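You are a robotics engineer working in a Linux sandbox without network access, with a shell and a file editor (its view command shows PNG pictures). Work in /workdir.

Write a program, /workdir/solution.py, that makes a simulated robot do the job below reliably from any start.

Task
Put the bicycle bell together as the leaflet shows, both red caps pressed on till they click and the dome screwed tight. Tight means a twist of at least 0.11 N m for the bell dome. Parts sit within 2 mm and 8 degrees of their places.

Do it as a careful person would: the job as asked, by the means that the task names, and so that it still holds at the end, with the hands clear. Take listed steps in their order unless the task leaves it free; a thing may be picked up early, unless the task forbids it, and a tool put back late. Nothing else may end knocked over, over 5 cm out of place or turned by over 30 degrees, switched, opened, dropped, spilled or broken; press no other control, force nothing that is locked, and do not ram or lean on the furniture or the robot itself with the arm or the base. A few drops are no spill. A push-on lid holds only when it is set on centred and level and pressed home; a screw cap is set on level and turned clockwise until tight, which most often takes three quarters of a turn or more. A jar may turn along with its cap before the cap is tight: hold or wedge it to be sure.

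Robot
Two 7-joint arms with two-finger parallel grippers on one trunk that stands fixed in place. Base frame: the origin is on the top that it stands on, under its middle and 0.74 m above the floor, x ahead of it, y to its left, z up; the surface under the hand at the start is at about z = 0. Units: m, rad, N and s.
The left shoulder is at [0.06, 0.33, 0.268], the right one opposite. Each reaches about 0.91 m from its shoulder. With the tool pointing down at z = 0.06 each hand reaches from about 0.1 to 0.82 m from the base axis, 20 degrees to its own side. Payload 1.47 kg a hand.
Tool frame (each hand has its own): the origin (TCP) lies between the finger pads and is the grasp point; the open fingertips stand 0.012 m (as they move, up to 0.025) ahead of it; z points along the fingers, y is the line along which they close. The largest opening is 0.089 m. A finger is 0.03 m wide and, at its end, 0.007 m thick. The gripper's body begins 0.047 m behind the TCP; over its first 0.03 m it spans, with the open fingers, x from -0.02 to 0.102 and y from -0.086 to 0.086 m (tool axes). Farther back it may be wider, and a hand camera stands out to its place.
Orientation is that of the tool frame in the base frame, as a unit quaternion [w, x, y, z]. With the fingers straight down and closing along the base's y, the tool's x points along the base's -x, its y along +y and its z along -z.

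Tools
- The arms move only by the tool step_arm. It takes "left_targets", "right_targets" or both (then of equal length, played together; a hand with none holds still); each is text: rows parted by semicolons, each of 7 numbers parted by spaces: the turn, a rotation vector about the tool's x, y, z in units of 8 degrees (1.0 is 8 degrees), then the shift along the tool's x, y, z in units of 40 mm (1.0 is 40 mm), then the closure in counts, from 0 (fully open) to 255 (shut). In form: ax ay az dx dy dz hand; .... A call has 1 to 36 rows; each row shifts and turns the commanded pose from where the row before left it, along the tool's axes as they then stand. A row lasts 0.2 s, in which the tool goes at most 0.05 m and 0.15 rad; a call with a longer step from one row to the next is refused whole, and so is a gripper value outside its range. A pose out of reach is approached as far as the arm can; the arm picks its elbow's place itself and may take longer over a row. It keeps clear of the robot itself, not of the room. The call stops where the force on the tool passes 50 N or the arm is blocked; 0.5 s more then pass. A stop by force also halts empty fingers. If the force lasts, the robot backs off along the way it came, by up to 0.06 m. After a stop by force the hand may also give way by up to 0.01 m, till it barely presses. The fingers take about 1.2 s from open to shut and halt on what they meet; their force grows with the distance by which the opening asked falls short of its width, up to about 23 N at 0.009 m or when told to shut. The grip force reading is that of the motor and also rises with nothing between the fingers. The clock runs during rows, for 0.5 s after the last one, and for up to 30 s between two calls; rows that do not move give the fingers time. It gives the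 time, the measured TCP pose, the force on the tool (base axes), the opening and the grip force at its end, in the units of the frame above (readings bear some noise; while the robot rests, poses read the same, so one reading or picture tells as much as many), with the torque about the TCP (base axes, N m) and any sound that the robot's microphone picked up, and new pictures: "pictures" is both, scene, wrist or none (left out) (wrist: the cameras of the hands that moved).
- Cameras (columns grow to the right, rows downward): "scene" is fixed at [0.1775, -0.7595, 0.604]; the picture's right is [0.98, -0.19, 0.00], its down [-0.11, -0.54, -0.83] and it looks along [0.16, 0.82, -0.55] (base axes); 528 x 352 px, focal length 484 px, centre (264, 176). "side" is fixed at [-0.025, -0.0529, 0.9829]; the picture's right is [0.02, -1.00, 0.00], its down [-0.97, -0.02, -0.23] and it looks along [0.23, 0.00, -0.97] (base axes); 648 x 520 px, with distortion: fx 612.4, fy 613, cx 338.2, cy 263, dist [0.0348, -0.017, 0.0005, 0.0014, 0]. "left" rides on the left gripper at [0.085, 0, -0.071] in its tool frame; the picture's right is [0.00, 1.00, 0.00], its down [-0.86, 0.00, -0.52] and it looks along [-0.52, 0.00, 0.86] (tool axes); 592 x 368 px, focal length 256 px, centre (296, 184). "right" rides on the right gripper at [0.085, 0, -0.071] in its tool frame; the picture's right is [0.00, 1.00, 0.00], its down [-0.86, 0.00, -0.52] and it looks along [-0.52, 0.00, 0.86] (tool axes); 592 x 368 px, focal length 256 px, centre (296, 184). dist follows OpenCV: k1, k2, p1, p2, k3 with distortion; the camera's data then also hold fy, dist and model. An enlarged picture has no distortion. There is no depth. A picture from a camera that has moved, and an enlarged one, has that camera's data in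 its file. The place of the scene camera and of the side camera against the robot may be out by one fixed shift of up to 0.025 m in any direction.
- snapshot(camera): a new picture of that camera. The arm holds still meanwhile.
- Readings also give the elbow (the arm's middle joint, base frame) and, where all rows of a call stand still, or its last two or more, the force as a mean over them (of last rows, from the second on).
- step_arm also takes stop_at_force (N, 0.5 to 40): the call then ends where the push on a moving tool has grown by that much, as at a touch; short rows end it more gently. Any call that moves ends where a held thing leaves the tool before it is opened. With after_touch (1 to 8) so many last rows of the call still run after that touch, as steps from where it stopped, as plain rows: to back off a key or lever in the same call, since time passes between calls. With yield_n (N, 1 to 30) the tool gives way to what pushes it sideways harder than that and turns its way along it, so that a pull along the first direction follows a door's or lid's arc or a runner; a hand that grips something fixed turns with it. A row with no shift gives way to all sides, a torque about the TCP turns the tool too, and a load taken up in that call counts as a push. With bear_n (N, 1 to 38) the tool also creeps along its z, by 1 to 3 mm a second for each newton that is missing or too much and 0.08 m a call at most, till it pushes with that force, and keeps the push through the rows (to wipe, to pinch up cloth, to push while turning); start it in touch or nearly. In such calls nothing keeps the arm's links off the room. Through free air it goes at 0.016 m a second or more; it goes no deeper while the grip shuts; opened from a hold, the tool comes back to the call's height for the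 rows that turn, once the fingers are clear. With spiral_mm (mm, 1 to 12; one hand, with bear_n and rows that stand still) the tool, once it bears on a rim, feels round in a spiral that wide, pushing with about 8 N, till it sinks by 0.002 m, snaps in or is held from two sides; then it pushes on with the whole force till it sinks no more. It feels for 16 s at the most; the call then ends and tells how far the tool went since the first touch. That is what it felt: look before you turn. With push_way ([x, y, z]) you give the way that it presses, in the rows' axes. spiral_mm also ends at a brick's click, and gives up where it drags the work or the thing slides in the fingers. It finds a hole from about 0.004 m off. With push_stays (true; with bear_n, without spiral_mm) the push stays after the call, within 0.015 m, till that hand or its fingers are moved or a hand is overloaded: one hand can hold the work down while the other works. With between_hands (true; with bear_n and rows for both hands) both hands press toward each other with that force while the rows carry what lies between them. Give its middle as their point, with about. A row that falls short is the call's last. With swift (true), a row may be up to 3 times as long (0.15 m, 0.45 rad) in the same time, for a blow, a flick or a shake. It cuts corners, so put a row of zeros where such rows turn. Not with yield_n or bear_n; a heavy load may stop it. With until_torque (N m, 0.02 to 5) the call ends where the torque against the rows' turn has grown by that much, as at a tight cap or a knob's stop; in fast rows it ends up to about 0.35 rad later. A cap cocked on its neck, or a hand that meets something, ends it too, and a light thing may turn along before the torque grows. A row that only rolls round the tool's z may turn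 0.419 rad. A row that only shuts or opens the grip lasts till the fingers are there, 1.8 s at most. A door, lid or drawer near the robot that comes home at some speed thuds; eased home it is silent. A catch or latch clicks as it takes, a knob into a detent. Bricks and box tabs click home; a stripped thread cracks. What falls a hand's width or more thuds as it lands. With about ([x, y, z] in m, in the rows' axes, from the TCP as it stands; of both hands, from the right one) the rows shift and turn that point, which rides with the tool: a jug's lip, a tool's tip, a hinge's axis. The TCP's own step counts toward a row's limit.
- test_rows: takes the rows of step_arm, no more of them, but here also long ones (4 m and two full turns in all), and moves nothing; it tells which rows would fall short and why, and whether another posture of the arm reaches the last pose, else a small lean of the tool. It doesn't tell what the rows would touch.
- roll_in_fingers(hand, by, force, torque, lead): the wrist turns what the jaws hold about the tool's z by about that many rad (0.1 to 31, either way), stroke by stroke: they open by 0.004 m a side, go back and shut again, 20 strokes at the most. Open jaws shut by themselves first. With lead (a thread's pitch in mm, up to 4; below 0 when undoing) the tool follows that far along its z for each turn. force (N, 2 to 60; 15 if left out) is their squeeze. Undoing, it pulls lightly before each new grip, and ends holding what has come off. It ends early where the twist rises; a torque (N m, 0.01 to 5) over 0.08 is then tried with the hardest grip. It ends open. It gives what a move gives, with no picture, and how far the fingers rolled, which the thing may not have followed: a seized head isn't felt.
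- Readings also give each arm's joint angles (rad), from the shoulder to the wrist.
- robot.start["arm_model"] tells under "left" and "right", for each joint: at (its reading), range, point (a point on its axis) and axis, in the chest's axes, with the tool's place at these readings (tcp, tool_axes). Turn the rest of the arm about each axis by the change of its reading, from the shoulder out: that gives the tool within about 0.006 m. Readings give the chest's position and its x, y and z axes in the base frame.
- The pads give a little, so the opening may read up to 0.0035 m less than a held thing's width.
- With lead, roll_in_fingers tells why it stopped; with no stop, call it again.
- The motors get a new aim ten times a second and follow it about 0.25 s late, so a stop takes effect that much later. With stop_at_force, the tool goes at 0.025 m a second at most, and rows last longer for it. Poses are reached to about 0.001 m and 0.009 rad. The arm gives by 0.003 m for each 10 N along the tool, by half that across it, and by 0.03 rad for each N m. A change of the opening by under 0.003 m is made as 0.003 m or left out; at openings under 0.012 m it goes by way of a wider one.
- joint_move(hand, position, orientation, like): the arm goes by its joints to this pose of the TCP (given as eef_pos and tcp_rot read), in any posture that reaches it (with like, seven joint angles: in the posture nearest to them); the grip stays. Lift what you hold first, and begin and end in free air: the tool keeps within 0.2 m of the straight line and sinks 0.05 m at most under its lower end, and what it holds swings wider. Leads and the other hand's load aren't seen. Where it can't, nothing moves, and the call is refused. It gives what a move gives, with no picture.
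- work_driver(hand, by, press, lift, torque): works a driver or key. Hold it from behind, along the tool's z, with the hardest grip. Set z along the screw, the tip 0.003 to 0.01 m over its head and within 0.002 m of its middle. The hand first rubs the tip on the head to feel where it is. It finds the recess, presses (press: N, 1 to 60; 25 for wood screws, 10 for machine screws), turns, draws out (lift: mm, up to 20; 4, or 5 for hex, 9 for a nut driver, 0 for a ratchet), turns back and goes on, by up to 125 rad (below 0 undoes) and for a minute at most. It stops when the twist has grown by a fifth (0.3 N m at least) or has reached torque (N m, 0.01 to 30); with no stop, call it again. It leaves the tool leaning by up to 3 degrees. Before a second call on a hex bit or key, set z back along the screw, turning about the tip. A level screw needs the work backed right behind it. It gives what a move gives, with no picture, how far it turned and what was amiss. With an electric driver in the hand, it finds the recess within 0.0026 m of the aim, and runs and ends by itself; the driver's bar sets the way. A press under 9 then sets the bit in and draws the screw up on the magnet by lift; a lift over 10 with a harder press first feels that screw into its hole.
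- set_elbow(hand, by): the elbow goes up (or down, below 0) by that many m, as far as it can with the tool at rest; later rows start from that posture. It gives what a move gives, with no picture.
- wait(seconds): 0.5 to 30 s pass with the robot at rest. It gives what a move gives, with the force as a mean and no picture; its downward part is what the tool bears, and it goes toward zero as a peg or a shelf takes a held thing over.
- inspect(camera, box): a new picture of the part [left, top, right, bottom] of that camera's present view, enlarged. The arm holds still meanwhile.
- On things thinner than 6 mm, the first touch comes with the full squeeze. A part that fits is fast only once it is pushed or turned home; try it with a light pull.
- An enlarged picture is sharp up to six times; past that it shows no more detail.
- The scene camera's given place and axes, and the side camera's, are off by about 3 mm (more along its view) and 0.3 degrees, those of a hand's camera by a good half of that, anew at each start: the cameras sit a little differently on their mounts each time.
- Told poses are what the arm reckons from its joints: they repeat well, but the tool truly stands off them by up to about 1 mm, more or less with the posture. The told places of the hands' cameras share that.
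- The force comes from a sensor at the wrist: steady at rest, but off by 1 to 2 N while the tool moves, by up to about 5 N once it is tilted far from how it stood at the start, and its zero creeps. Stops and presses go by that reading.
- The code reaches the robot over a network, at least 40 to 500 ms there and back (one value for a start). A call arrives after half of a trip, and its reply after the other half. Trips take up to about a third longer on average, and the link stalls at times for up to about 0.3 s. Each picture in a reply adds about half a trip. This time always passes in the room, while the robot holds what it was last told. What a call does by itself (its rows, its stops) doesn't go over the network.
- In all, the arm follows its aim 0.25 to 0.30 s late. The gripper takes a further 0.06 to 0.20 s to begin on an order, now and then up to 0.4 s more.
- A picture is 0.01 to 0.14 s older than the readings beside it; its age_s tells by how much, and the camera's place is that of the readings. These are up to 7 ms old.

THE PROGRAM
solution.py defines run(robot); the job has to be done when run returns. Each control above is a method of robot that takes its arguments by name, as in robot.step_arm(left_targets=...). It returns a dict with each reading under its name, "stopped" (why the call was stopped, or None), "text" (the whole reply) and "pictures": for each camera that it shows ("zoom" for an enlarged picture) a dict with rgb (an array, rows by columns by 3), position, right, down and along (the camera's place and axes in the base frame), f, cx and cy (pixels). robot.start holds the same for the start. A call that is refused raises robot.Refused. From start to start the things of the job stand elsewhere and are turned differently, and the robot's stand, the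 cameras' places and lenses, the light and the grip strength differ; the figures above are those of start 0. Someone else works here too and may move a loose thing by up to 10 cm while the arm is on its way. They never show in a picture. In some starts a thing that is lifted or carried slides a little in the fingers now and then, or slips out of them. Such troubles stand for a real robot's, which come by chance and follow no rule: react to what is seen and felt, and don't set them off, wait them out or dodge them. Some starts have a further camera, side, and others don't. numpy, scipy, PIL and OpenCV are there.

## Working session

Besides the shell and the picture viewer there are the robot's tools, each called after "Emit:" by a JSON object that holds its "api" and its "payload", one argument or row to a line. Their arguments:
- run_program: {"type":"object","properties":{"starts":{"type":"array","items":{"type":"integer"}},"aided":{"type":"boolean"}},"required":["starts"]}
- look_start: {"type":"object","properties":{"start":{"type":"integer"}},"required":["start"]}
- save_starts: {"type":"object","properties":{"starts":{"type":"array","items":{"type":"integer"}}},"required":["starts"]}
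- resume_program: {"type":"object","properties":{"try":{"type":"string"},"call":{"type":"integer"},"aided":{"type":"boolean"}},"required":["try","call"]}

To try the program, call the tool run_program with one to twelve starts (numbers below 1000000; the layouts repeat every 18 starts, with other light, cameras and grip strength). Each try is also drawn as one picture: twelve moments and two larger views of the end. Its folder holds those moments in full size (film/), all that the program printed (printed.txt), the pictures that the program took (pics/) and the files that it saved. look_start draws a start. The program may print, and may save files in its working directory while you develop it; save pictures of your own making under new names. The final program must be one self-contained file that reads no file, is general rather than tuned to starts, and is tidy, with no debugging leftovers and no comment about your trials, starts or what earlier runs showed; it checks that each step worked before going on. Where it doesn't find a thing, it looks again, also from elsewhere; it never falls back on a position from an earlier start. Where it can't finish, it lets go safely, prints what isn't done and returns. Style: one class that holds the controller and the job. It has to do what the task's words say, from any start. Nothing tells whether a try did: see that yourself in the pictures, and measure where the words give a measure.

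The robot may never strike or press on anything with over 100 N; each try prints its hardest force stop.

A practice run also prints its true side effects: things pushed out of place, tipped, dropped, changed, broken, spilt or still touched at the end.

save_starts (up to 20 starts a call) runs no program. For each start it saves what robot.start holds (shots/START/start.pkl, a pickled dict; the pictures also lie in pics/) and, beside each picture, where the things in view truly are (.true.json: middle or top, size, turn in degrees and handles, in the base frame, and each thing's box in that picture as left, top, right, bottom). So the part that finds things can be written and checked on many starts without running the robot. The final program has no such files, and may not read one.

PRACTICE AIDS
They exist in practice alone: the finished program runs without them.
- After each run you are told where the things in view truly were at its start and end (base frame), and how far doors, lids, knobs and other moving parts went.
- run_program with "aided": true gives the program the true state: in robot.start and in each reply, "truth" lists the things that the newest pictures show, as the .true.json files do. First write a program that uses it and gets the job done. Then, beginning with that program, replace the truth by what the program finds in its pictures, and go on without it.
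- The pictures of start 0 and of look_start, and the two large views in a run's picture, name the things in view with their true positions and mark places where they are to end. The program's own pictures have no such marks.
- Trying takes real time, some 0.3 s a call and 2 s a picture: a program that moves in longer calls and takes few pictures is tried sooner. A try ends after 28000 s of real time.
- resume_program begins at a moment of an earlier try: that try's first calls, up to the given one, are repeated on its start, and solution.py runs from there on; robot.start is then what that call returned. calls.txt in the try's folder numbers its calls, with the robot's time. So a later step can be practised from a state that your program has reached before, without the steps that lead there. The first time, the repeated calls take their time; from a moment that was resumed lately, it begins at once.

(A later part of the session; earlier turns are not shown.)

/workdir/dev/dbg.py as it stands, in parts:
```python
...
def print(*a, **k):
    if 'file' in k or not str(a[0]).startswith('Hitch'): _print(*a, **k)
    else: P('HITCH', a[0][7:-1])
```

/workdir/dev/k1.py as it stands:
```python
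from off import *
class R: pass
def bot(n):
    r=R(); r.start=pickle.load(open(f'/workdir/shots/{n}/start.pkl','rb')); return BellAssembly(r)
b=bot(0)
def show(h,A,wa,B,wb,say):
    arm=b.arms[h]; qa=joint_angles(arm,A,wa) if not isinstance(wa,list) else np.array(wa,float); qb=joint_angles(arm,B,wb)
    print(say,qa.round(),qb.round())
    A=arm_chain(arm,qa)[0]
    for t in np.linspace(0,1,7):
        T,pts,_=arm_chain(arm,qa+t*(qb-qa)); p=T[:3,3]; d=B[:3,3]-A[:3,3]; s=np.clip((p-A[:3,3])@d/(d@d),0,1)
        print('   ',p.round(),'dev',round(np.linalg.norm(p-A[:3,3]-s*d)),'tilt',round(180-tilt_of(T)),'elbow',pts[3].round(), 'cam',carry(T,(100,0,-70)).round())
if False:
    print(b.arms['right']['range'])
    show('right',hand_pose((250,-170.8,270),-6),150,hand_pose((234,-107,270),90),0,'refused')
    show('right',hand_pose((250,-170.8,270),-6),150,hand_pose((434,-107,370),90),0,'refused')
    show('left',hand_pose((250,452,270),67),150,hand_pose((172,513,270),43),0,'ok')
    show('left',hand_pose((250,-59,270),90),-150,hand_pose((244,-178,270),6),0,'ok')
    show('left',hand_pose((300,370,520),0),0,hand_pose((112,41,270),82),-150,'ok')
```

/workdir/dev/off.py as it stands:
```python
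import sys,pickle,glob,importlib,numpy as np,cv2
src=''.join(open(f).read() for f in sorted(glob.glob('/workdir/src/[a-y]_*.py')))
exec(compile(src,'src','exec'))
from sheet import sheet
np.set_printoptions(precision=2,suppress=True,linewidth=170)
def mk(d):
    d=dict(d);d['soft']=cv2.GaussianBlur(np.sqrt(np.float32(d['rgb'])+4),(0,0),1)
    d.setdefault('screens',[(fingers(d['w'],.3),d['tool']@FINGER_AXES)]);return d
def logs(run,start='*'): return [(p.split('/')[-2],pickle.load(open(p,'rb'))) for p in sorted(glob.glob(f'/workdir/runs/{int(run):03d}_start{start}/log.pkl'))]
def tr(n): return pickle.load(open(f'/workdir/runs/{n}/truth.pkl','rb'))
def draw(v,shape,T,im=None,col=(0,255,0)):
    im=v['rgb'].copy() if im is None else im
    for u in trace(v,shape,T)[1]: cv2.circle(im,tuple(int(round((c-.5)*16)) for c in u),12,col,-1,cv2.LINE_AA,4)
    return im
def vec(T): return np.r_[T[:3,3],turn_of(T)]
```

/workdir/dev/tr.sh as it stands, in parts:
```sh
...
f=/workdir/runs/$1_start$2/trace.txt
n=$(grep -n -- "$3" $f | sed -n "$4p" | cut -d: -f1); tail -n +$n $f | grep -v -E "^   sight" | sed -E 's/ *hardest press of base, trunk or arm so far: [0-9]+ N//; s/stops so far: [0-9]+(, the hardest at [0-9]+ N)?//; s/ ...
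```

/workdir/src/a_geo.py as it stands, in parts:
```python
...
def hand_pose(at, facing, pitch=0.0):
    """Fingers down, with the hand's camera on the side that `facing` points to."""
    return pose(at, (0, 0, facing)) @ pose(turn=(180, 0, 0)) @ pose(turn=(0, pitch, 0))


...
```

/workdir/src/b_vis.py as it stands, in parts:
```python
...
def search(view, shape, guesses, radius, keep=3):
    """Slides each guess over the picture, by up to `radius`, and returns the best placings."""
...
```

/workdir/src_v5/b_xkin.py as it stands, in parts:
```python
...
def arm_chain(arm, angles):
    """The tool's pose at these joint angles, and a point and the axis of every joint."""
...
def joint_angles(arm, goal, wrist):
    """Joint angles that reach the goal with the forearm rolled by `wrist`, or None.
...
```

```bash
cd /workdir; for s in 611 610 608; do f=runs/037_start$s/trace.txt; echo "=== $s"; grep -n "force on the tool pass\|passed\|blocked\|overload\|above 50\|N$" $f | grep FAIL | grep -v ": touch" | cut -d: -f1 | head -7 | tr '\n' ' '; echo; grep FAIL $f | grep -v ": touch\|twist\|torque" | sed -E 's/ +/ /g; s/\[ /[/g; s/Tz \S+ //' | cut -c1-330 | head -4; done
```

```text
=== 611
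567 
1370 move r [283. -368.1 74.1] -96 err [-5.1 -9.8 -16.2] F [0.2 0.1 -0.1] w 21.6 [2 -34 -33 170 3 46 69] FAIL stops so far: 1, the hardest at 103 N stopped in row 8 (right hand): the force on the tool passed its limit at 103 N (the readings are from after the stop); the commanded pose is now the measured one
=== 610
204 218 221 226 228 230 235 
466 move l [341. 378. 190.] -0 err [-1.3 -2.1 1. ] F [0.4 0.7 -0.2] w 0.0 [23 -47 -18 163 140 -27 -144] FAIL the left forearm leant on something, up to 37 N hardest press of base, trunk or arm so far: 37 N stops so far: 1 stopped in row 2 (left hand): the arm was blocked (forearm on something outside); the commanded pose is now 
485 move l [340.6 480.1 190.3] -0 err [-1.8 85.1 0.1] F [0.1 0.7 -0.3] w 0.0 [21 -47 -22 162 143 -27 -153] FAIL the left forearm leant on something, up to 59 N hardest press of base, trunk or arm so far: 58 N stops so far: 2 stopped in row 3 (left hand): the arm was blocked (forearm on something outside); the commanded pose is n
525 move l [339.4 495. 189.4] -0 err [-5. 81.4 0.7] F [0.4 0.4 -0.3] w 0.0 [19 -47 -26 161 143 -27 -158] FAIL the left forearm leant on something, up to 199 N hardest press of base, trunk or arm so far: 181 N stops so far: 3 stopped in row 3 (left hand): the arm was blocked (forearm on something outside); the commanded pose is n
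547 swing l [330. 250. 290.] 0 err [7.9 -159.6 97. ] F [0.3 0.8 -0.2] w 0.0 [22 -47 -27 159 142 -30 -151] FAIL the left forearm leant on something, up to 21 N hardest press of base, trunk or arm so far: 181 N stops so far: 4 stopped (left hand): the arm was blocked; the commanded pose is now the measured one
=== 608
677 678 680 681 718 721 
1007 move l [145.6 459.6 23.1] 159 err [0.4 0.2 -12. ] F [-0.2 -0.2 -0.4] w 68.5 [31 -31 -67 169 127 -36 -8] FAIL left hand out of reach, approached as far as the arm can: row 10 (row 10: the arm would meet the robot's body; short by 0.003 m and 0.0 rad) 
1313 move l [145.6 459.5 23.2] 159 err [0. 0.3 -11.6] F [0.1 -0.4 -0.6] w 67.5 [32 -31 -67 169 127 -36 -7] FAIL 
1314 move l [145.6 459.5 140. ] 159 err [0.7 0.3 -11.7] F [0.7 -0.2 -0.5] w 67.5 [21 -52 -45 160 142 -67 -15] FAIL 
1316 move l [145.6 459.6 140. ] 159 err [0.4 0.3 -11.4] F [0.5 -0.1 -0.4] w 0.0 [21 -52 -46 160 142 -67 -15] FAIL 
```

```bash
cd /workdir; cl(){ sed -E 's/ +/ /g; s/\[ /[/g; s/Tz \S+ //; s/hardest press[^N]*N//; s/stops so far: [0-9]+(, the hardest at [0-9]+ N)?//; s/F \[[^]]*\] //' | cut -c1-$1; }; sed -n 555,567p runs/037_start611/trace.txt | grep -v "^   \(sight\|fit\)" | cl 135; echo ===; sed -n 194,204p runs/037_start610/trace.txt | grep -v "^   \(sight\|fit\)" | cl 135; echo ===; sed -n 670,678p runs/037_start608/trace.txt | grep -v "^   \(sight\|fit\)" | cl 230
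```

```text
1315 move l [340. -268. 320.] 0 err [0.1 -0.4 0.6] w 0.0 
 EXAMINE cap [274. -351. 20.] v211-213 none
1323 move l [340. -168. 320.] 0 err [0.5 0. 0.3] w 0.0 
 EXAMINE cap [301. -366. 20.] v214-215 none
1330 move l [340. -68. 320.] 0 err [0.3 0.3 -0. ] w 0.0 
 EXAMINE cap [274. -362. 20.] v216-217 [280.97 -370.77 15.73] yaw -23 tilt 73 low 8.9
== pick cap
 plans 0 0.1s []
 relays 2432 27.6s [(25.3, 'r', 0, 12, 'lean', 30), (25.6, 'r', 0, 12, 'lean', 30)]
1363 swing l [300. 370. 520.] -0 err [0.2 0.1 -0.5] w 0.0 [-9 -31 0 95 0 116 -9] 
1366 swing r [221.2 -381.7 190. ] -96 err [-0. -0.3 0. ] w 21.6 [-12 -58 -33 164 0 82 68] 
1367 move r [221.2 -381.7 145. ] -96 err [-0.1 -0.1 0.1] w 21.6 
1370 move r [283. -368.1 74.1] -96 err [-5.1 -9.8 -16.2] w 21.6 [2 -34 -33 170 3 46 69] FAIL  stopped in row 8 (right hand): the force 
===
 refused left [457. 358. 240.] 90 [57. 36. -44. 100. 150. -73. -61.] 1 it found no way there; nothing moved
 refused left [407. 358. 290.] 90 [75. 28. -60. 108. 150. -76. -63.] 1 it found no way there; nothing moved
450 swing l [340.9 378. 190. ] -0 err [-0.1 -0. -0.1] w 41.5 [20 -47 -17 163 144 -26 -148] 
453 move l [340.9 378. 49.8] 0 err [-0.1 0.1 0.1] w 41.5 
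457 move l [340.9 378. 29.8] 0 err [2.4 0.1 -2.5] w 41.5 [-23 -12 15 172 158 22 -164] FAIL stopped in row 13 (left hand): touch
RELEASE lever [351. 377. 21.] lean 40 tilt 41 fall 4
458 move l [341. 378. 33.3] -0 err [0.1 0.1 0.1] w 72.8 
461 move l [341. 378. 93.3] -0 err [0.2 0.1 -0.2] w 72.8 
462 move l [341. 378. 140.] -0 err [-0.4 -0. 0.1] w 72.8 
464 move l [341. 378. 140.] -0 err [0. 0.1 -0. ] w 0.0 
466 move l [341. 378. 190.] -0 err [-1.3 -2.1 1. ] w 0.0 [23 -47 -18 163 140 -27 -144] FAIL the left forearm leant on something, up to 
===
1854 move l [175.2 422.9 172.8] 108 err [-0.4 -0.2 0.2] w 65.3 
1857 move l [238.5 422.4 113.8] 108 err [0.2 0.2 0.4] w 65.3 
 cross_sight dome v[264, 265] at [233.27 440.15 75.68] yaw 157.7 tilt 176.0 q 0.53 d [-0.04 2. -4.41 1.4 1.84 -0. ]
1858 move l [240.4 424.4 114.3] 109 err [-0.4 0.3 -0.1] w 65.3 
1861 move l [239.2 424. 82.4] 109 err [-0.3 0.1 0.1] w 65.3 
1862 move l [239.2 424. 82.4] 109 err [-0.3 1. 0.5] w 54.5 
1864 move l [239.2 424. 82.4] 109 err [-0.3 1. 0.7] w 54.5 
1866 move l [240. 424.3 102.3] 109 err [8.3 0.9 16.6] w 54.0 [-22 -28 -33 168 12 55 51] FAIL  stopped in row 6 (left hand): the force on the tool passed its limit at 59 N (the readings are from after the stop); the commanded pose 
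1867 move l [175.2 422.9 172.8] 108 err [27.1 61.9 86.5] w 54.0 [-22 -28 -33 168 12 55 50] FAIL  stopped in row 3 (left hand): the force on the tool passed its limit at 61 N (the readings are from after the stop); the commanded po
```

```bash
cd /workdir; python3 dev/rec.py 37 608 610 611 612 | sed -E 's/ l-?[0-9]+>/>/g' | cut -c1-480; grep -l "leant on\|passed its limit" runs/0[23]*/trace.txt | tr '\n' ' '
```

```text
start608 
  DROP lever @227,616,89 ?x5 <v34 193,670,16 t1> rel(40/9/5) <v39 313,799,8 t4> OKl H:is_no_longer_where_it_ <v52 188,631,28 t6> H:is_no_longer_where_it_ ?x5 <v69 187,631,27 t2> OKg OKr 
  DROP ring @263,337,124 <v91 243,316,11 t0> OKr OKr 
  DROP cap @222,240,142 <v113 227,246,19 t1> OKc OKc H:fingers_cannot_get_rou ?x12 <v164 234,438,76 t179> H:fingers_cannot_get_rou <v169 144,457,-1 t1> H:fingers_cannot_get_rou ?x12 <v202 234,438,73 t177> H:fingers_cannot_get_rou ...x1 <v262 233,439,71 t174> ?x12 <v285 234,440,60 t4> 
  DROP dome @229,443,89 <v291 146,457,-1 t1> drag ?x12 <v322 234,438,75 t178> H:fingers_cannot_get_rou <v327 144,458,-1 t1> drag <v338 142,462,0 t2> drag <v347 140,464,-1 t2> OKd 
start610 
  DROP lever @313,115,88 <v23 278,68,17 t90> H:fingers_cannot_get_rou ?x5 <v40 278,67,17 t91> rel(20/91/0) <v45 313,252,12 t90> rel(40/41/4) ?x4 <v55 344,382,8 t1> OKl OKg OKr 
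  DROP ring @174,-166,78 <v86 178,-173,24 t1> OKr OKr 
  DROP cap @266,-31,200 <v112 406,-46,4 t89> rel(55/33/2) <v117 316,384,6 t1> OKc OKc 
  DROP dome @286,-32,137 <v147 377,-108,0 t2> OKd 
start611 
  DROP lever @304,159,136 <v25 269,271,3 t161> rel(75/57/1) <v30 308,406,9 t4> OKl OKg OKr 
  DROP ring @276,-84,80 <v64 268,-106,12 t0> OKr OKr 
  DROP cap @207,-47,135 <v86 313,-252,30 t53> H:is_no_longer_where_it_ ...x3 <v143 288,-359,25 t119> H:fingers_cannot_get_rou ?x3 <v155 288,-360,24 t118> H:fingers_cannot_get_rou ...x5 
start612 
  DROP lever @285,130,127 <v22 235,168,14 t89> <v27 365,387,20 t83> H:is_no_longer_where_it_ <v32 361,386,20 t90> rel(40/40/0) <v38 324,339,5 t90> rel(55/40/2) <v43 363,380,8 t2> H:is_no_longer_where_it_ <v48 294,370,7 t2> H:fingers_cannot_get_rou <v55 294,370,8 t2> OKl H:is_no_longer_where_it_ <v68 239,134,34 t28> OKg OKr 
  DROP ring @221,-26,186 ?x5 <v108 290,-196,26 t59> H:is_no_longer_where_it_ ...x5 <v128 83,23,2 t1> ?x4 <v141 83,22,2 t1> ?x8 <v161 82,23,2 t1> ?x4 <v170 82,23,2 t1> ?x4 <v180 84,22,2 t1> ?x4 <v191 82,23,2 t2> ? <v194 225,-59,68 t22> H:no_hand_can_get_at ...x1 <v291 83,23,2 t1> ?x8 
runs/029_start200/trace.txt runs/031_start403/trace.txt runs/031_start404/trace.txt runs/031_start405/trace.txt runs/032_start404/trace.txt runs/032_start405/trace.txt runs/033_start408/trace.txt runs/033_start410/trace.txt runs/033_start412/trace.txt runs/035_start601/trace.txt runs/036_start603/trace.txt runs/036_start606/trace.txt runs/037_start608/trace.txt runs/037_start610/trace.txt runs/037_start611/trace.txt runs/037_start612/trace.txt 
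```

```bash
cd /workdir; for f in $(grep -l "leant on\|passed its limit" runs/029*/trace.txt runs/03*/trace.txt | grep -v "037_start6\(08\|10\|11\)"); do echo -n "${f:5:12}: "; grep "leant on\|passed its limit" $f | sed -E 's/ +/ /g; s/\[ /[/g' | python3 -c "
import sys,re
L=sys.stdin.read().splitlines(); l=L[0]
print(len(L),'x max',max(int(x) for k in L for x in re.findall(r'(?:up to|limit at) (\d+) N',k)),'|',' '.join(l.split()[1:3]),[round(float(v)) for v in re.search(r'\[(.*?)\]',l).group(1).split()],(re.findall(r'\[(-?\d+ -?\d+ -?\d+ -?\d+ [^]]*)\]',l) or [''])[0],re.search(r'(\w+ \w+ leant|limit)',l).group(1))"; done; cat > dev/s11.py <<'E'
from k1 import *
b=bot(16)
for q in ([20,-47,-17,163,144,-26,-148],[23,-47,-18,163,140,-27,-144],[19,-47,-26,161,143,-27,-158],[-23,-12,15,172,158,22,-164]):
    T,j,_=arm_chain(b.arms['left'],np.array(q,float)); print(T[:3,3].round(),j[2:6].round().tolist())
print(joint_angles(b.arms['left'],hand_pose((341,378,190),0,40),150), b.arms['left']['point'].round().tolist())
E
cd dev; python3 s11.py
```

```text
029_start200: 1 x max 73 | move r [197, -58, 102] 59 -20 5 160 1 40 -17 limit
031_start403: 1 x max 36 | move l [170, -24, 190] -58 47 125 161 -72 35 -129 left forearm leant
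031_start404: 8 x max 220 | move l [340, 161, 320] 78 -34 -25 132 -25 74 61 left forearm leant
031_start405: 2 x max 70 | move l [318, 698, 242] -60 -14 18 128 -11 77 -57 limit
032_start404: 1 x max 59 | move l [48, 71, 50] 156 -30 -78 163 139 -6 -16 limit
032_start405: 3 x max 48 | swing l [330, 468, 190] 14 27 -14 110 151 -82 -32 left forearm leant
033_start408: 6 x max 49 | swing l [260, 30, 190] 38 -41 -12 142 -3 70 -13 left forearm leant
033_start410: 2 x max 64 | move l [247, 496, 78] -35 -23 -9 172 -7 30 32 limit
033_start412: 4 x max 73 | move l [340, 115, 320] 85 -35 -30 131 -28 76 65 left forearm leant
035_start601: 8 x max 60 | swing l [246, 184, 190] 36 -48 1 161 0 67 -8 left forearm leant
036_start603: 3 x max 53 | swing l [268, 509, 190] -122 -88 81 120 -152 -76 -106 left forearm leant
036_start606: 1 x max 26 | move l [396, 324, 68] 124 -31 -99 125 144 -56 -6 left forearm leant
037_start612: 3 x max 66 | swing l [345, 324, 190] 100 -24 -74 125 153 -64 48 left forearm leant
[339. 379. 188.] [[-141.0, 403.0, 468.0], [-104.0, 406.0, 505.0], [230.0, 339.0, 418.0], [230.0, 339.0, 418.0]]
[342. 380. 189.] [[-137.0, 414.0, 468.0], [-100.0, 415.0, 504.0], [231.0, 333.0, 418.0], [231.0, 333.0, 418.0]]
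[335. 413. 184.] [[-143.0, 400.0, 468.0], [-105.0, 411.0, 502.0], [235.0, 379.0, 420.0], [235.0, 379.0, 420.0]]
[342. 375.  33.] [[4.0, 306.0, 555.0], [55.0, 313.0, 565.0], [238.0, 356.0, 269.0], [238.0, 356.0, 269.0]]
[  16.79  -45.38  -16.7   161.34  150.    -24.88 -156.32] [[60.0, 330.0, 0.0], [60.0, 330.0, 0.0], [-4.0, 380.0, 282.0], [36.0, 350.0, 296.0], [318.0, 143.0, 328.0], [318.0, 143.0, 328.0], [379.0, 98.0, 231.0]]
```

```bash
cd /workdir; wc -l src/*.py; ls dev | tr '\n' ' '; ls; cat src/c_arm.py
```

```text
  251 src/a_geo.py
  163 src/b_vis.py
   85 src/b_wsee.py
   71 src/b_xkin.py
  337 src/c_arm.py
  160 src/d_find.py
  500 src/e_job.py
 1567 total
bias.py clean_v1.py clicks.py dbg.py e1.py e10.py e11.py e2.py e3.py e4.py e5.py e6.py e7.py e8.py e9.py ex.py ex2.py geo.py k1.py k2.py k3.py k4.py k5.py kin.py lev.py lib.py m_dome.py m_fing.py m_parts.py m_stand.py mk.sh mk2.sh off.py r1.py r2.py r3.py r4.py r5.py r6.py r7.py rec.py s1.py s10.py s11.py s2.py s3.py s4.py s5.py s6.py s7.py s8.py s9.py sh2.py sheet.py show.py show2.py st.py stand.pkl stand2.pkl sub.py summ.py t.py t1.py t10.py t11.py t2.py t3.py t4.py t5.py t6.py t7.py t8.py t9.py tail.py tr.sh tri.py truth.py x1.py x2.py x3.py x_roll.py x_rows.py dev
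pics
runs
shots
solution.py
src
src_v1
src_v2
src_v3
src_v4
src_v5
start0
trace.txt
v
# ---------------------------------------------------------------------------------- the job
TRAVEL, ROLL_HEIGHT = 190, 290  # heights for moves in free air
TABLE_DEPTH, BOARD_TOP = 650, 8.7
RELEASE_LEANS = (0, 20, 40, 55, 65, 75)

# Something to keep clear of: an upright box with rounded corners, or without its halves a cylinder.
Post = namedtuple("Post", "x y radius top half_x half_y turn", defaults=(0, 0, 0))
TRUNK_POSTS = [Post(0, 0, 48, 55), Post(-20, 0, 25, 112, 68), Post(-10, 0, 22, 900)]
STAND_POSTS = [Post(0, 0, 29, 1), Post(0, 41.2, 0, -7, 16, 8.5), Post(0, -6, 0, -6, 12, 39),
               Post(0, 0, 0, -63, 32, 61.5), *[Post(x, y, 6, -58) for x in (-23, 23) for y in (-53, 53)]]

# rest: height of the origin on its board or the table; patch: radii of its colour patch;
# period: its turn of symmetry; width, opening: jaws on it and round it; tips: where the
# fingertips hold it, above its origin; entry: how far it slides down its pin;
# topple: the greatest tilt from which it falls back upright.
Kind = namedtuple("Kind", "shape rest patch period width opening tips entry topple")
KINDS = {"stand": Kind(STAND, 72, (40, 72), 360, 0, 0, 0, 0, 0),
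         "lever": Kind(LEVER, 27, (15, 25), 360, 4, 12.6, -1.5, 9, 60),
         "gear": Kind(GEAR, 29.5, (8, 14), 18, 18.4, 28, -4.3, 9.6, 60),
         "rotor": Kind(ROTOR, 36.5, (12, 23), 180, 12, 21, -8.3, 27, 23),
         "ring": Kind(RING, 25, (7, 11), 0, 14, 22, -5.5, 7, 60),
         "cap": Kind(CAP, 27, (5, 10), 0, 10, 18, -6, 4, 50),
         "dome": Kind(DOME, 0, (21, 33), 0, 57, 68, 3, 24, 60)}
SKINS = {name: skin(kind.shape) for name, kind in KINDS.items()}
PARTS = [name for name in KINDS if name != "stand"]

# The boards that the parts come on: two kinds that stand in line along each, and its half width.
BOARDS = (("rotor", "gear", 45), ("cap", "ring", 52))

# The leaflet's steps, each with the part's seat on the stand; the dome's is the start of its thread.
STEPS = [("lever", shift(*LEVER_PIN, 7) @ spin(-10)), ("gear", shift(*GEAR_PIN, 9.5)), ("rotor", shift(z=19.5)),
         *[("ring", shift(*peg, 17)) for peg in PEGS], *[("cap", shift(*peg, 24)) for peg in PEGS],
         ("dome", shift(z=9))]
THREAD = 3.2  # how far the dome goes down its thread
TIGHT = 0.18  # N m
PRESS = 41  # the hardest push on a cap, in N

# grip: the tool's pose in the frame of the part, once that is turned by `turn` about its own axis;
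# width: that of the part between the fingers, or 0 if it is only dragged;
# direct: whether the part goes straight to its seat, or is first set down to be taken anew.
Plan = namedtuple("Plan", "cost hand wrist grip width opening turn direct", defaults=(0, False))
# where: the part's pose in the tool frame.
Held = namedtuple("Held", "name where plan")


class Hitch(Exception):
    """A step did not work out, but may be tried again."""


class DeadEnd(Exception):
    """The job cannot be finished."""


class BellAssembly:
    """Controller of both arms and their cameras, and the job itself."""

    def __init__(self, robot):
        self.robot, self.state = robot, robot.start
        self.hand = "left"
        self.aim = {hand: self.tool(hand) for hand in HANDS}
        self.closure = dict.fromkeys(HANDS, 0)
        self.arms = {hand: self.read_arm(hand) for hand in HANDS}
        self.told_mount = {hand: inverse(self.tool(hand)) @ self.told_camera(robot.start["pictures"][hand])
                           for hand in HANDS}
        self.mount = dict(self.told_mount)
        self.calibrated = set()
        self.known = {name: [] for name in KINDS}
        self.table = [-500, 500]
        self.table_colour = None
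        self.paper, self.bare = np.zeros((0, 2)), np.zeros((0, 2))
        self.pins, self.boards = [], []
        self.fitted, self.askew = [], []
        self.held, self.last_seen, self.letdowns = None, None, []
        self.sounds = ""
        self.setbacks = Counter()

    # ------------------------------------------------------------------------------ readings

    def call(self, control, **arguments):
        """Calls one of the robot's controls and notes any sound that comes with the reply."""
        reply = getattr(self.robot, control)(**arguments)
        self.sounds += " ".join(row for row in reply["text"].splitlines() if "heard" in row)
        return reply

    def read_arm(self, hand):
        model = self.robot.start["arm_model"][hand]
        axes = np.array(model["axis"])
        turn = Rotation.from_matrix(np.array(model["tool_axes"]).T).as_rotvec(degrees=True)
        return {"at": np.degrees(model["at"]), "range": np.degrees(model["range"]),
                "point": 1000 * np.array(model["point"]), "axis": axes / np.linalg.norm(axes, axis=1)[:, None],
                "tool": pose(1000 * np.array(model["tcp"]), turn),
                "chest": 1000 * np.array(self.robot.start["chest position"])}

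    def tool(self, hand=None):
        w, x, y, z = self.state[f"{hand or self.hand}_tcp_rot"]
        return pose(1000 * np.array(self.state[f"{hand or self.hand}_eef_pos"]),
                    Rotation.from_quat([x, y, z, w]).as_rotvec(degrees=True))

    def width(self):
        return 1000 * self.state[f"{self.hand}_grip_width"]

    def force(self):
        return np.array(self.state[f"{self.hand}_force"])

    def twist(self):
        return self.state[f"{self.hand}_torque"][2]

    def angles(self):
        return np.degrees(self.state[f"{self.hand}_joint angles"])

    def wrist(self):
        return min(WRISTS, key=lambda wrist: abs(wrist - self.angles()[4]))

    @staticmethod
    def told_camera(picture):
        axes = Rotation.from_matrix(np.array([picture[key] for key in ("right", "down", "along")]).T)
        return pose(1000 * np.array(picture["position"]), axes.as_rotvec(degrees=True))

    def look(self, at=None, size=None):
        """A view through the working hand's camera, enlarged to show `size` mm around `at`."""
        whole = self.robot.start["pictures"][self.hand]
        if at is None:
            picture = self.call("snapshot", camera=self.hand)["pictures"][self.hand]
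        else:
            frame = np.array(whole["rgb"].shape[1::-1])
            x, y, depth = carry(inverse(self.tool() @ self.mount[self.hand]), at)
            half = frame / 2 * np.clip(size * whole["f"] / depth / frame[1], 1 / 6, 1)
            middle = np.clip([whole["cx"], whole["cy"]] + whole["f"] * np.array([x, y]) / depth, half, frame - half)
            window = [round(v) for v in (*(middle - half), *(middle + half))]
            picture = self.call("inspect", camera=self.hand, box=window)["pictures"]["zoom"]
        tool = self.told_camera(picture) @ inverse(self.told_mount[self.hand])
        rgb = np.asarray(picture["rgb"])
        return {"rgb": rgb, "soft": cv2.GaussianBlur(np.sqrt(np.float32(rgb) + 4), (0, 0), 1),
                "f": picture["f"], "centre": np.array([picture["cx"], picture["cy"]]),
                "camera": tool @ self.mount[self.hand], "tool": tool,
                "screens": [(fingers(self.width(), 0.3), tool @ FINGER_AXES)]}

    # ------------------------------------------------------------------------------ room to move

    def paper_gap(self, points, radius=0):
        """How far balls round the points stay in front of the leaflets, which lean away from the robot."""
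        beside = np.abs(points[:, 1:2] - self.paper[:, 1]) < radius + 15
        return np.min(self.paper[:, 0] + 0.4 * points[:, 2:] - points[:, :1] - radius, where=beside, initial=999)

    def built(self):
        """The stand and the parts on it, as (name, pose) pairs."""
        seats = [("stand", np.eye(4)), *self.fitted]
        return [(name, stand @ seat) for stand in self.known["stand"] for name, seat in seats]

    def posts(self):
        """What is known to stand on the table, apart from the parts and their pins."""
        posts = TRUNK_POSTS + self.boards + [Post(*self.arms[hand]["point"][0, :2], 62, 330) for hand in HANDS]
        for stand in self.known["stand"]:
            posts += [Post(*carry(stand, (x, y, 0))[:2], radius, stand[2, 3] + top, half_x, half_y, yaw_of(stand))
                      for x, y, radius, top, half_x, half_y, _ in STAND_POSTS]
        return posts

    def clearance(self, tool, width, own_pin=None):
        """The least gap between the hand at this pose and the things on the table."""
        posts = self.posts() + [pin for pin in self.pins if pin != own_pin]
        x, y, radius, top, half_x, half_y, turn = np.array(posts).T
        points = carry(tool, hand_cloud(width))
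        local = (points[:, :1] - x + 1j * (points[:, 1:2] - y)) * np.exp(-1j * np.radians(turn))
        beside = np.hypot(np.maximum(abs(local.real) - half_x, 0), np.maximum(abs(local.imag) - half_y, 0)) - radius
        gap = min(np.maximum(beside, points[:, 2:] - top).min(), self.paper_gap(points))
        for name, where in self.built() + [(name, where) for name in PARTS for where in self.known[name]]:
            if np.linalg.norm(points - where[:3, 3], axis=1).min() < 130:
                spots = carry(where, SKINS[name][::5])
                gap = min(gap, np.maximum(cdist(points[:, :2], spots[:, :2]) - 4, points[:, 2:] - spots[:, 2]).min())
        return gap

    def room(self, hand, angles):
        """How far the arm stays clear of the table, of the leaflets and of any wall at the table's ends."""
        tool, joints, _ = arm_chain(self.arms[hand], angles)
        x, y, _ = np.vstack([joints[3:], carry(tool, [(0, 40, -30), (0, -40, -30), (70, 0, -70)])]).T
        walls = np.min([y - min(self.table), max(self.table) - y, TABLE_DEPTH - x], 0) - (4 * [90] + 3 * [55])
        paper = self.paper_gap(np.vstack([joints[5], carry(tool, (0, 0, -150))]), 50)
        return min(walls.min(), joints[3:, 2].min() - 75, paper)

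    def effort(self, hand, goal, wrist):
        """How awkward a pose is for a hand: for its joints, its elbow, and for nearness to the shoulders."""
        angles = joint_angles(self.arms[hand], goal, wrist)
        room = -1 if angles is None else self.room(hand, angles)
        if room < 0:
            return np.inf
        flange_and_camera = carry(goal, [(0, 0, -200), (100, 0, -70)])[:, :2]
        crowding = 0
        for side in HANDS:
            needed = (215, 160) if side != hand else (150 if wrist > 0 else 195, 135)
            distances = np.linalg.norm(flange_and_camera - self.arms[side]["point"][0, :2], axis=1)
            crowding += np.maximum(needed - distances, 0).sum()
        return strain(self.arms[hand], angles) + crowding / 8 + max(0, 50 - room) / 25

    # ------------------------------------------------------------------------------ motion

    def path(self, goals, pace):
        """Poses that lead from the commanded one straight from goal to goal, `pace` mm at a time,
        in steps that the arm takes without rounding them."""
        path = [self.aim[self.hand]]
        for start, goal in zip([path[0], *goals], goals):
            way = inverse(start) @ goal
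            count = int(max(1, np.ceil(np.linalg.norm(way[:3, 3]) / pace), np.ceil(np.linalg.norm(turn_of(way)) / 8)))
            for part in np.arange(1, count + 1) / count:
                step = inverse(path[-1]) @ start @ pose(part * way[:3, 3], part * turn_of(way))
                path.append(path[-1] @ pose(step[:3, 3].round(1), np.degrees(np.radians(turn_of(step)).round(3))))
        return path

    def targets(self, path):
        steps = [inverse(before) @ after for before, after in zip(path, path[1:])]
        rows = [" ".join(f"{v:.5f}" for v in (*turn_of(step) / 8, *step[:3, 3] / 40)) for step in steps]
        return {f"{self.hand}_targets": "; ".join(f"{row} {self.closure[self.hand]}" for row in rows)}

    def in_reach(self, *goals):
        return "fall short" not in self.call("test_rows", **self.targets(self.path(goals, 1000)[:37]))["text"]

    def move(self, *goals, pace=30, width=None, rest=0, **options):
        """Moves the working hand straight through the goals; tells whether it got there unhindered."""
        if width is not None:
            self.closure[self.hand] = int(np.clip(round(255 * (1 - width / OPEN)), 0, 255))
        path = self.path(goals or [self.aim[self.hand]], pace)
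        path += [path[-1]] * rest
        for first in range(0, len(path) - 1, 36):
            stretch = path[first:first + 37]
            self.state = self.call("step_arm", **self.targets(stretch), **options)
            if not self.arrive(stretch):
                return False
        return True

    def arrive(self, path):
        """Whether the last call got to the end of its path; notes the pose that later rows start from."""
        finished = not self.state["stopped"] and "out of reach" not in self.state["text"]
        self.aim[self.hand] = path[-1] if finished else self.tool()
        if self.held and "left the tool" in self.state["text"]:
            name, self.held, self.last_seen = self.held.name, None, self.tool()[:3, 3]
            raise Hitch(f"the {name} has slipped out of the fingers")
        if "on the row's line" in self.state["text"]:
            way = (path[-1] - path[0])[:3, 3]
            self.aim[self.hand] = shift(*way * (way @ (self.tool() - path[-1])[:3, 3]) / (way @ way + 1e-9)) @ path[-1]
        return finished and np.linalg.norm((self.tool() - path[-1])[:3, 3]) < 4 + 0.4 * np.linalg.norm(self.force())

    def rise(self, height=TRAVEL, ahead=-np.inf):
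        """Draws the hand up to at least this height, and at least so far ahead of the trunk."""
        x, _, z = self.aim[self.hand][:3, 3]
        if height > z + 1 or ahead > x + 1:
            self.move(shift(max(0, ahead - x), 0, max(0, height - z)) @ self.aim[self.hand])

    def joint_move(self, *route):
        """Goes through these postures in free air if there is room all the way; tells whether it got there."""
        legs = zip([self.angles(), *route], route)
        room = [self.room(self.hand, angles) for leg in legs for angles in np.linspace(*leg, 6)]
        if min(room) < min(0, room[0]):
            return False
        for angles in route:
            goal = arm_chain(self.arms[self.hand], angles)[0]
            x, y, z, w = Rotation.from_matrix(goal[:3, :3]).as_quat().tolist()
            try:
                self.state = self.call("joint_move", hand=self.hand, position=(goal[:3, 3] / 1000).tolist(),
                                       orientation=[w, x, y, z], like=np.radians(angles).tolist())
            except self.robot.Refused:
                return False
            if not self.arrive([goal]):
                return False
        return True

    def roll_over(self, wrist):
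        """Rolls the forearm to this posture, high over the table and in steps that keep the swing known."""
        for x, y in ((330, 250), (330, 120), (330, 380), (400, 150), (400, 300), (380, 30)):
            station = (x, y * SIDE[self.hand], ROLL_HEIGHT)
            ends = [joint_angles(self.arms[self.hand], hand_pose(station, 180 * bool(roll)), roll)
                    for roll in (self.wrist(), wrist)]
            if all(end is not None for end in ends) and self.joint_move(*np.linspace(*ends, 4)):
                return True
        return False

    def swing(self, goal, wrist=0):
        """Carries the hand through free air to above the goal, or to a roomier pose near that."""
        goal = shift(z=max(0, TRAVEL - goal[2, 3])) @ goal
        self.rise(140)
        self.rise(TRAVEL, ahead=170)
        for roll in (0, wrist):
            if self.wrist() not in (wrist, roll) and not self.roll_over(roll):
                return False
        for *start, limit in ((TRAVEL, 170, 4), (TRAVEL + 60, 260, 4), (TRAVEL + 60, 260, 9)):
            self.rise(*start)
            for ahead, above in ((0, 0), (0, 60), (50, 30), (100, 50), (50, 100), (150, 100)):
                gate = shift(ahead, 0, above) @ goal
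                if (self.effort(self.hand, gate, wrist) < limit + ahead / 50
                        and self.joint_move(joint_angles(self.arms[self.hand], gate, wrist))):
                    return True
        return False

    def park(self):
        """Puts the working hand high on its own side, clear of the work and of the other arm."""
        home = hand_pose((300, 370 * SIDE[self.hand], 520), 0)
        return self.swing(home) or (self.swing(hand_pose((300, 0, 400), 0)) and self.swing(home))

    def use(self, hand):
        if hand != self.hand:
            if not self.park():
                raise Hitch(f"the {self.hand} hand cannot get out of the way")
            self.hand = hand
        if hand not in self.calibrated:
            self.calibrate()

    def outlooks(self, high, near, target, wrist, width):
        """Poses round `high` that show the target clear of the fingers and from another angle than `near`."""
        def ray(tool):
            return unit(target - (tool @ self.mount[self.hand])[:3, 3])

        found = []
        for x, y in product((-70, -45, -20, 20), (0, 60, -60)):
            outlook = shift(*(spin(yaw_of(high))[:3, :2] @ (x, y))) @ high
            _, down, along = ray(outlook) @ (outlook @ self.mount[self.hand])[:3, :3]
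            parallax = np.degrees(np.arccos(min(1, ray(outlook) @ ray(near))))
            if -0.56 < down / along < 0.1 * bool(y) and self.clearance(outlook, width) > 10:
                cost = max(0, 28 - parallax) / 6 + abs(y) / 120 + self.effort(self.hand, outlook, wrist)
                found.append((cost, outlook))
        return [outlook for cost, outlook in sorted(found, key=lambda entry: entry[0]) if cost < np.inf]

    def hover(self, goal, wrist, lift, target, size, width=None):
        """Brings the hand to `lift` over the goal, with one view of the target from high up and
        another from there. Returns both views and the way back, or None if there is no way."""
        high, near = lifted(goal, max(95, 145 - goal[2, 3])), lifted(goal, lift)
        outlooks = self.outlooks(high, near, target, wrist, width or self.width())
        if not (outlooks and self.swing(outlooks[0], wrist)):
            return None
        for outlook in outlooks[:3]:
            way = [outlook, lifted(near, 45), near]
            if self.in_reach(*way, goal):
                if not self.move(outlook, width=width):
                    return None
                first = self.look(target, size)
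                if not self.move(*way[1:], pace=20, rest=1):
                    return None
                return [first, self.look(target, size)], way[::-1]
        return None
```

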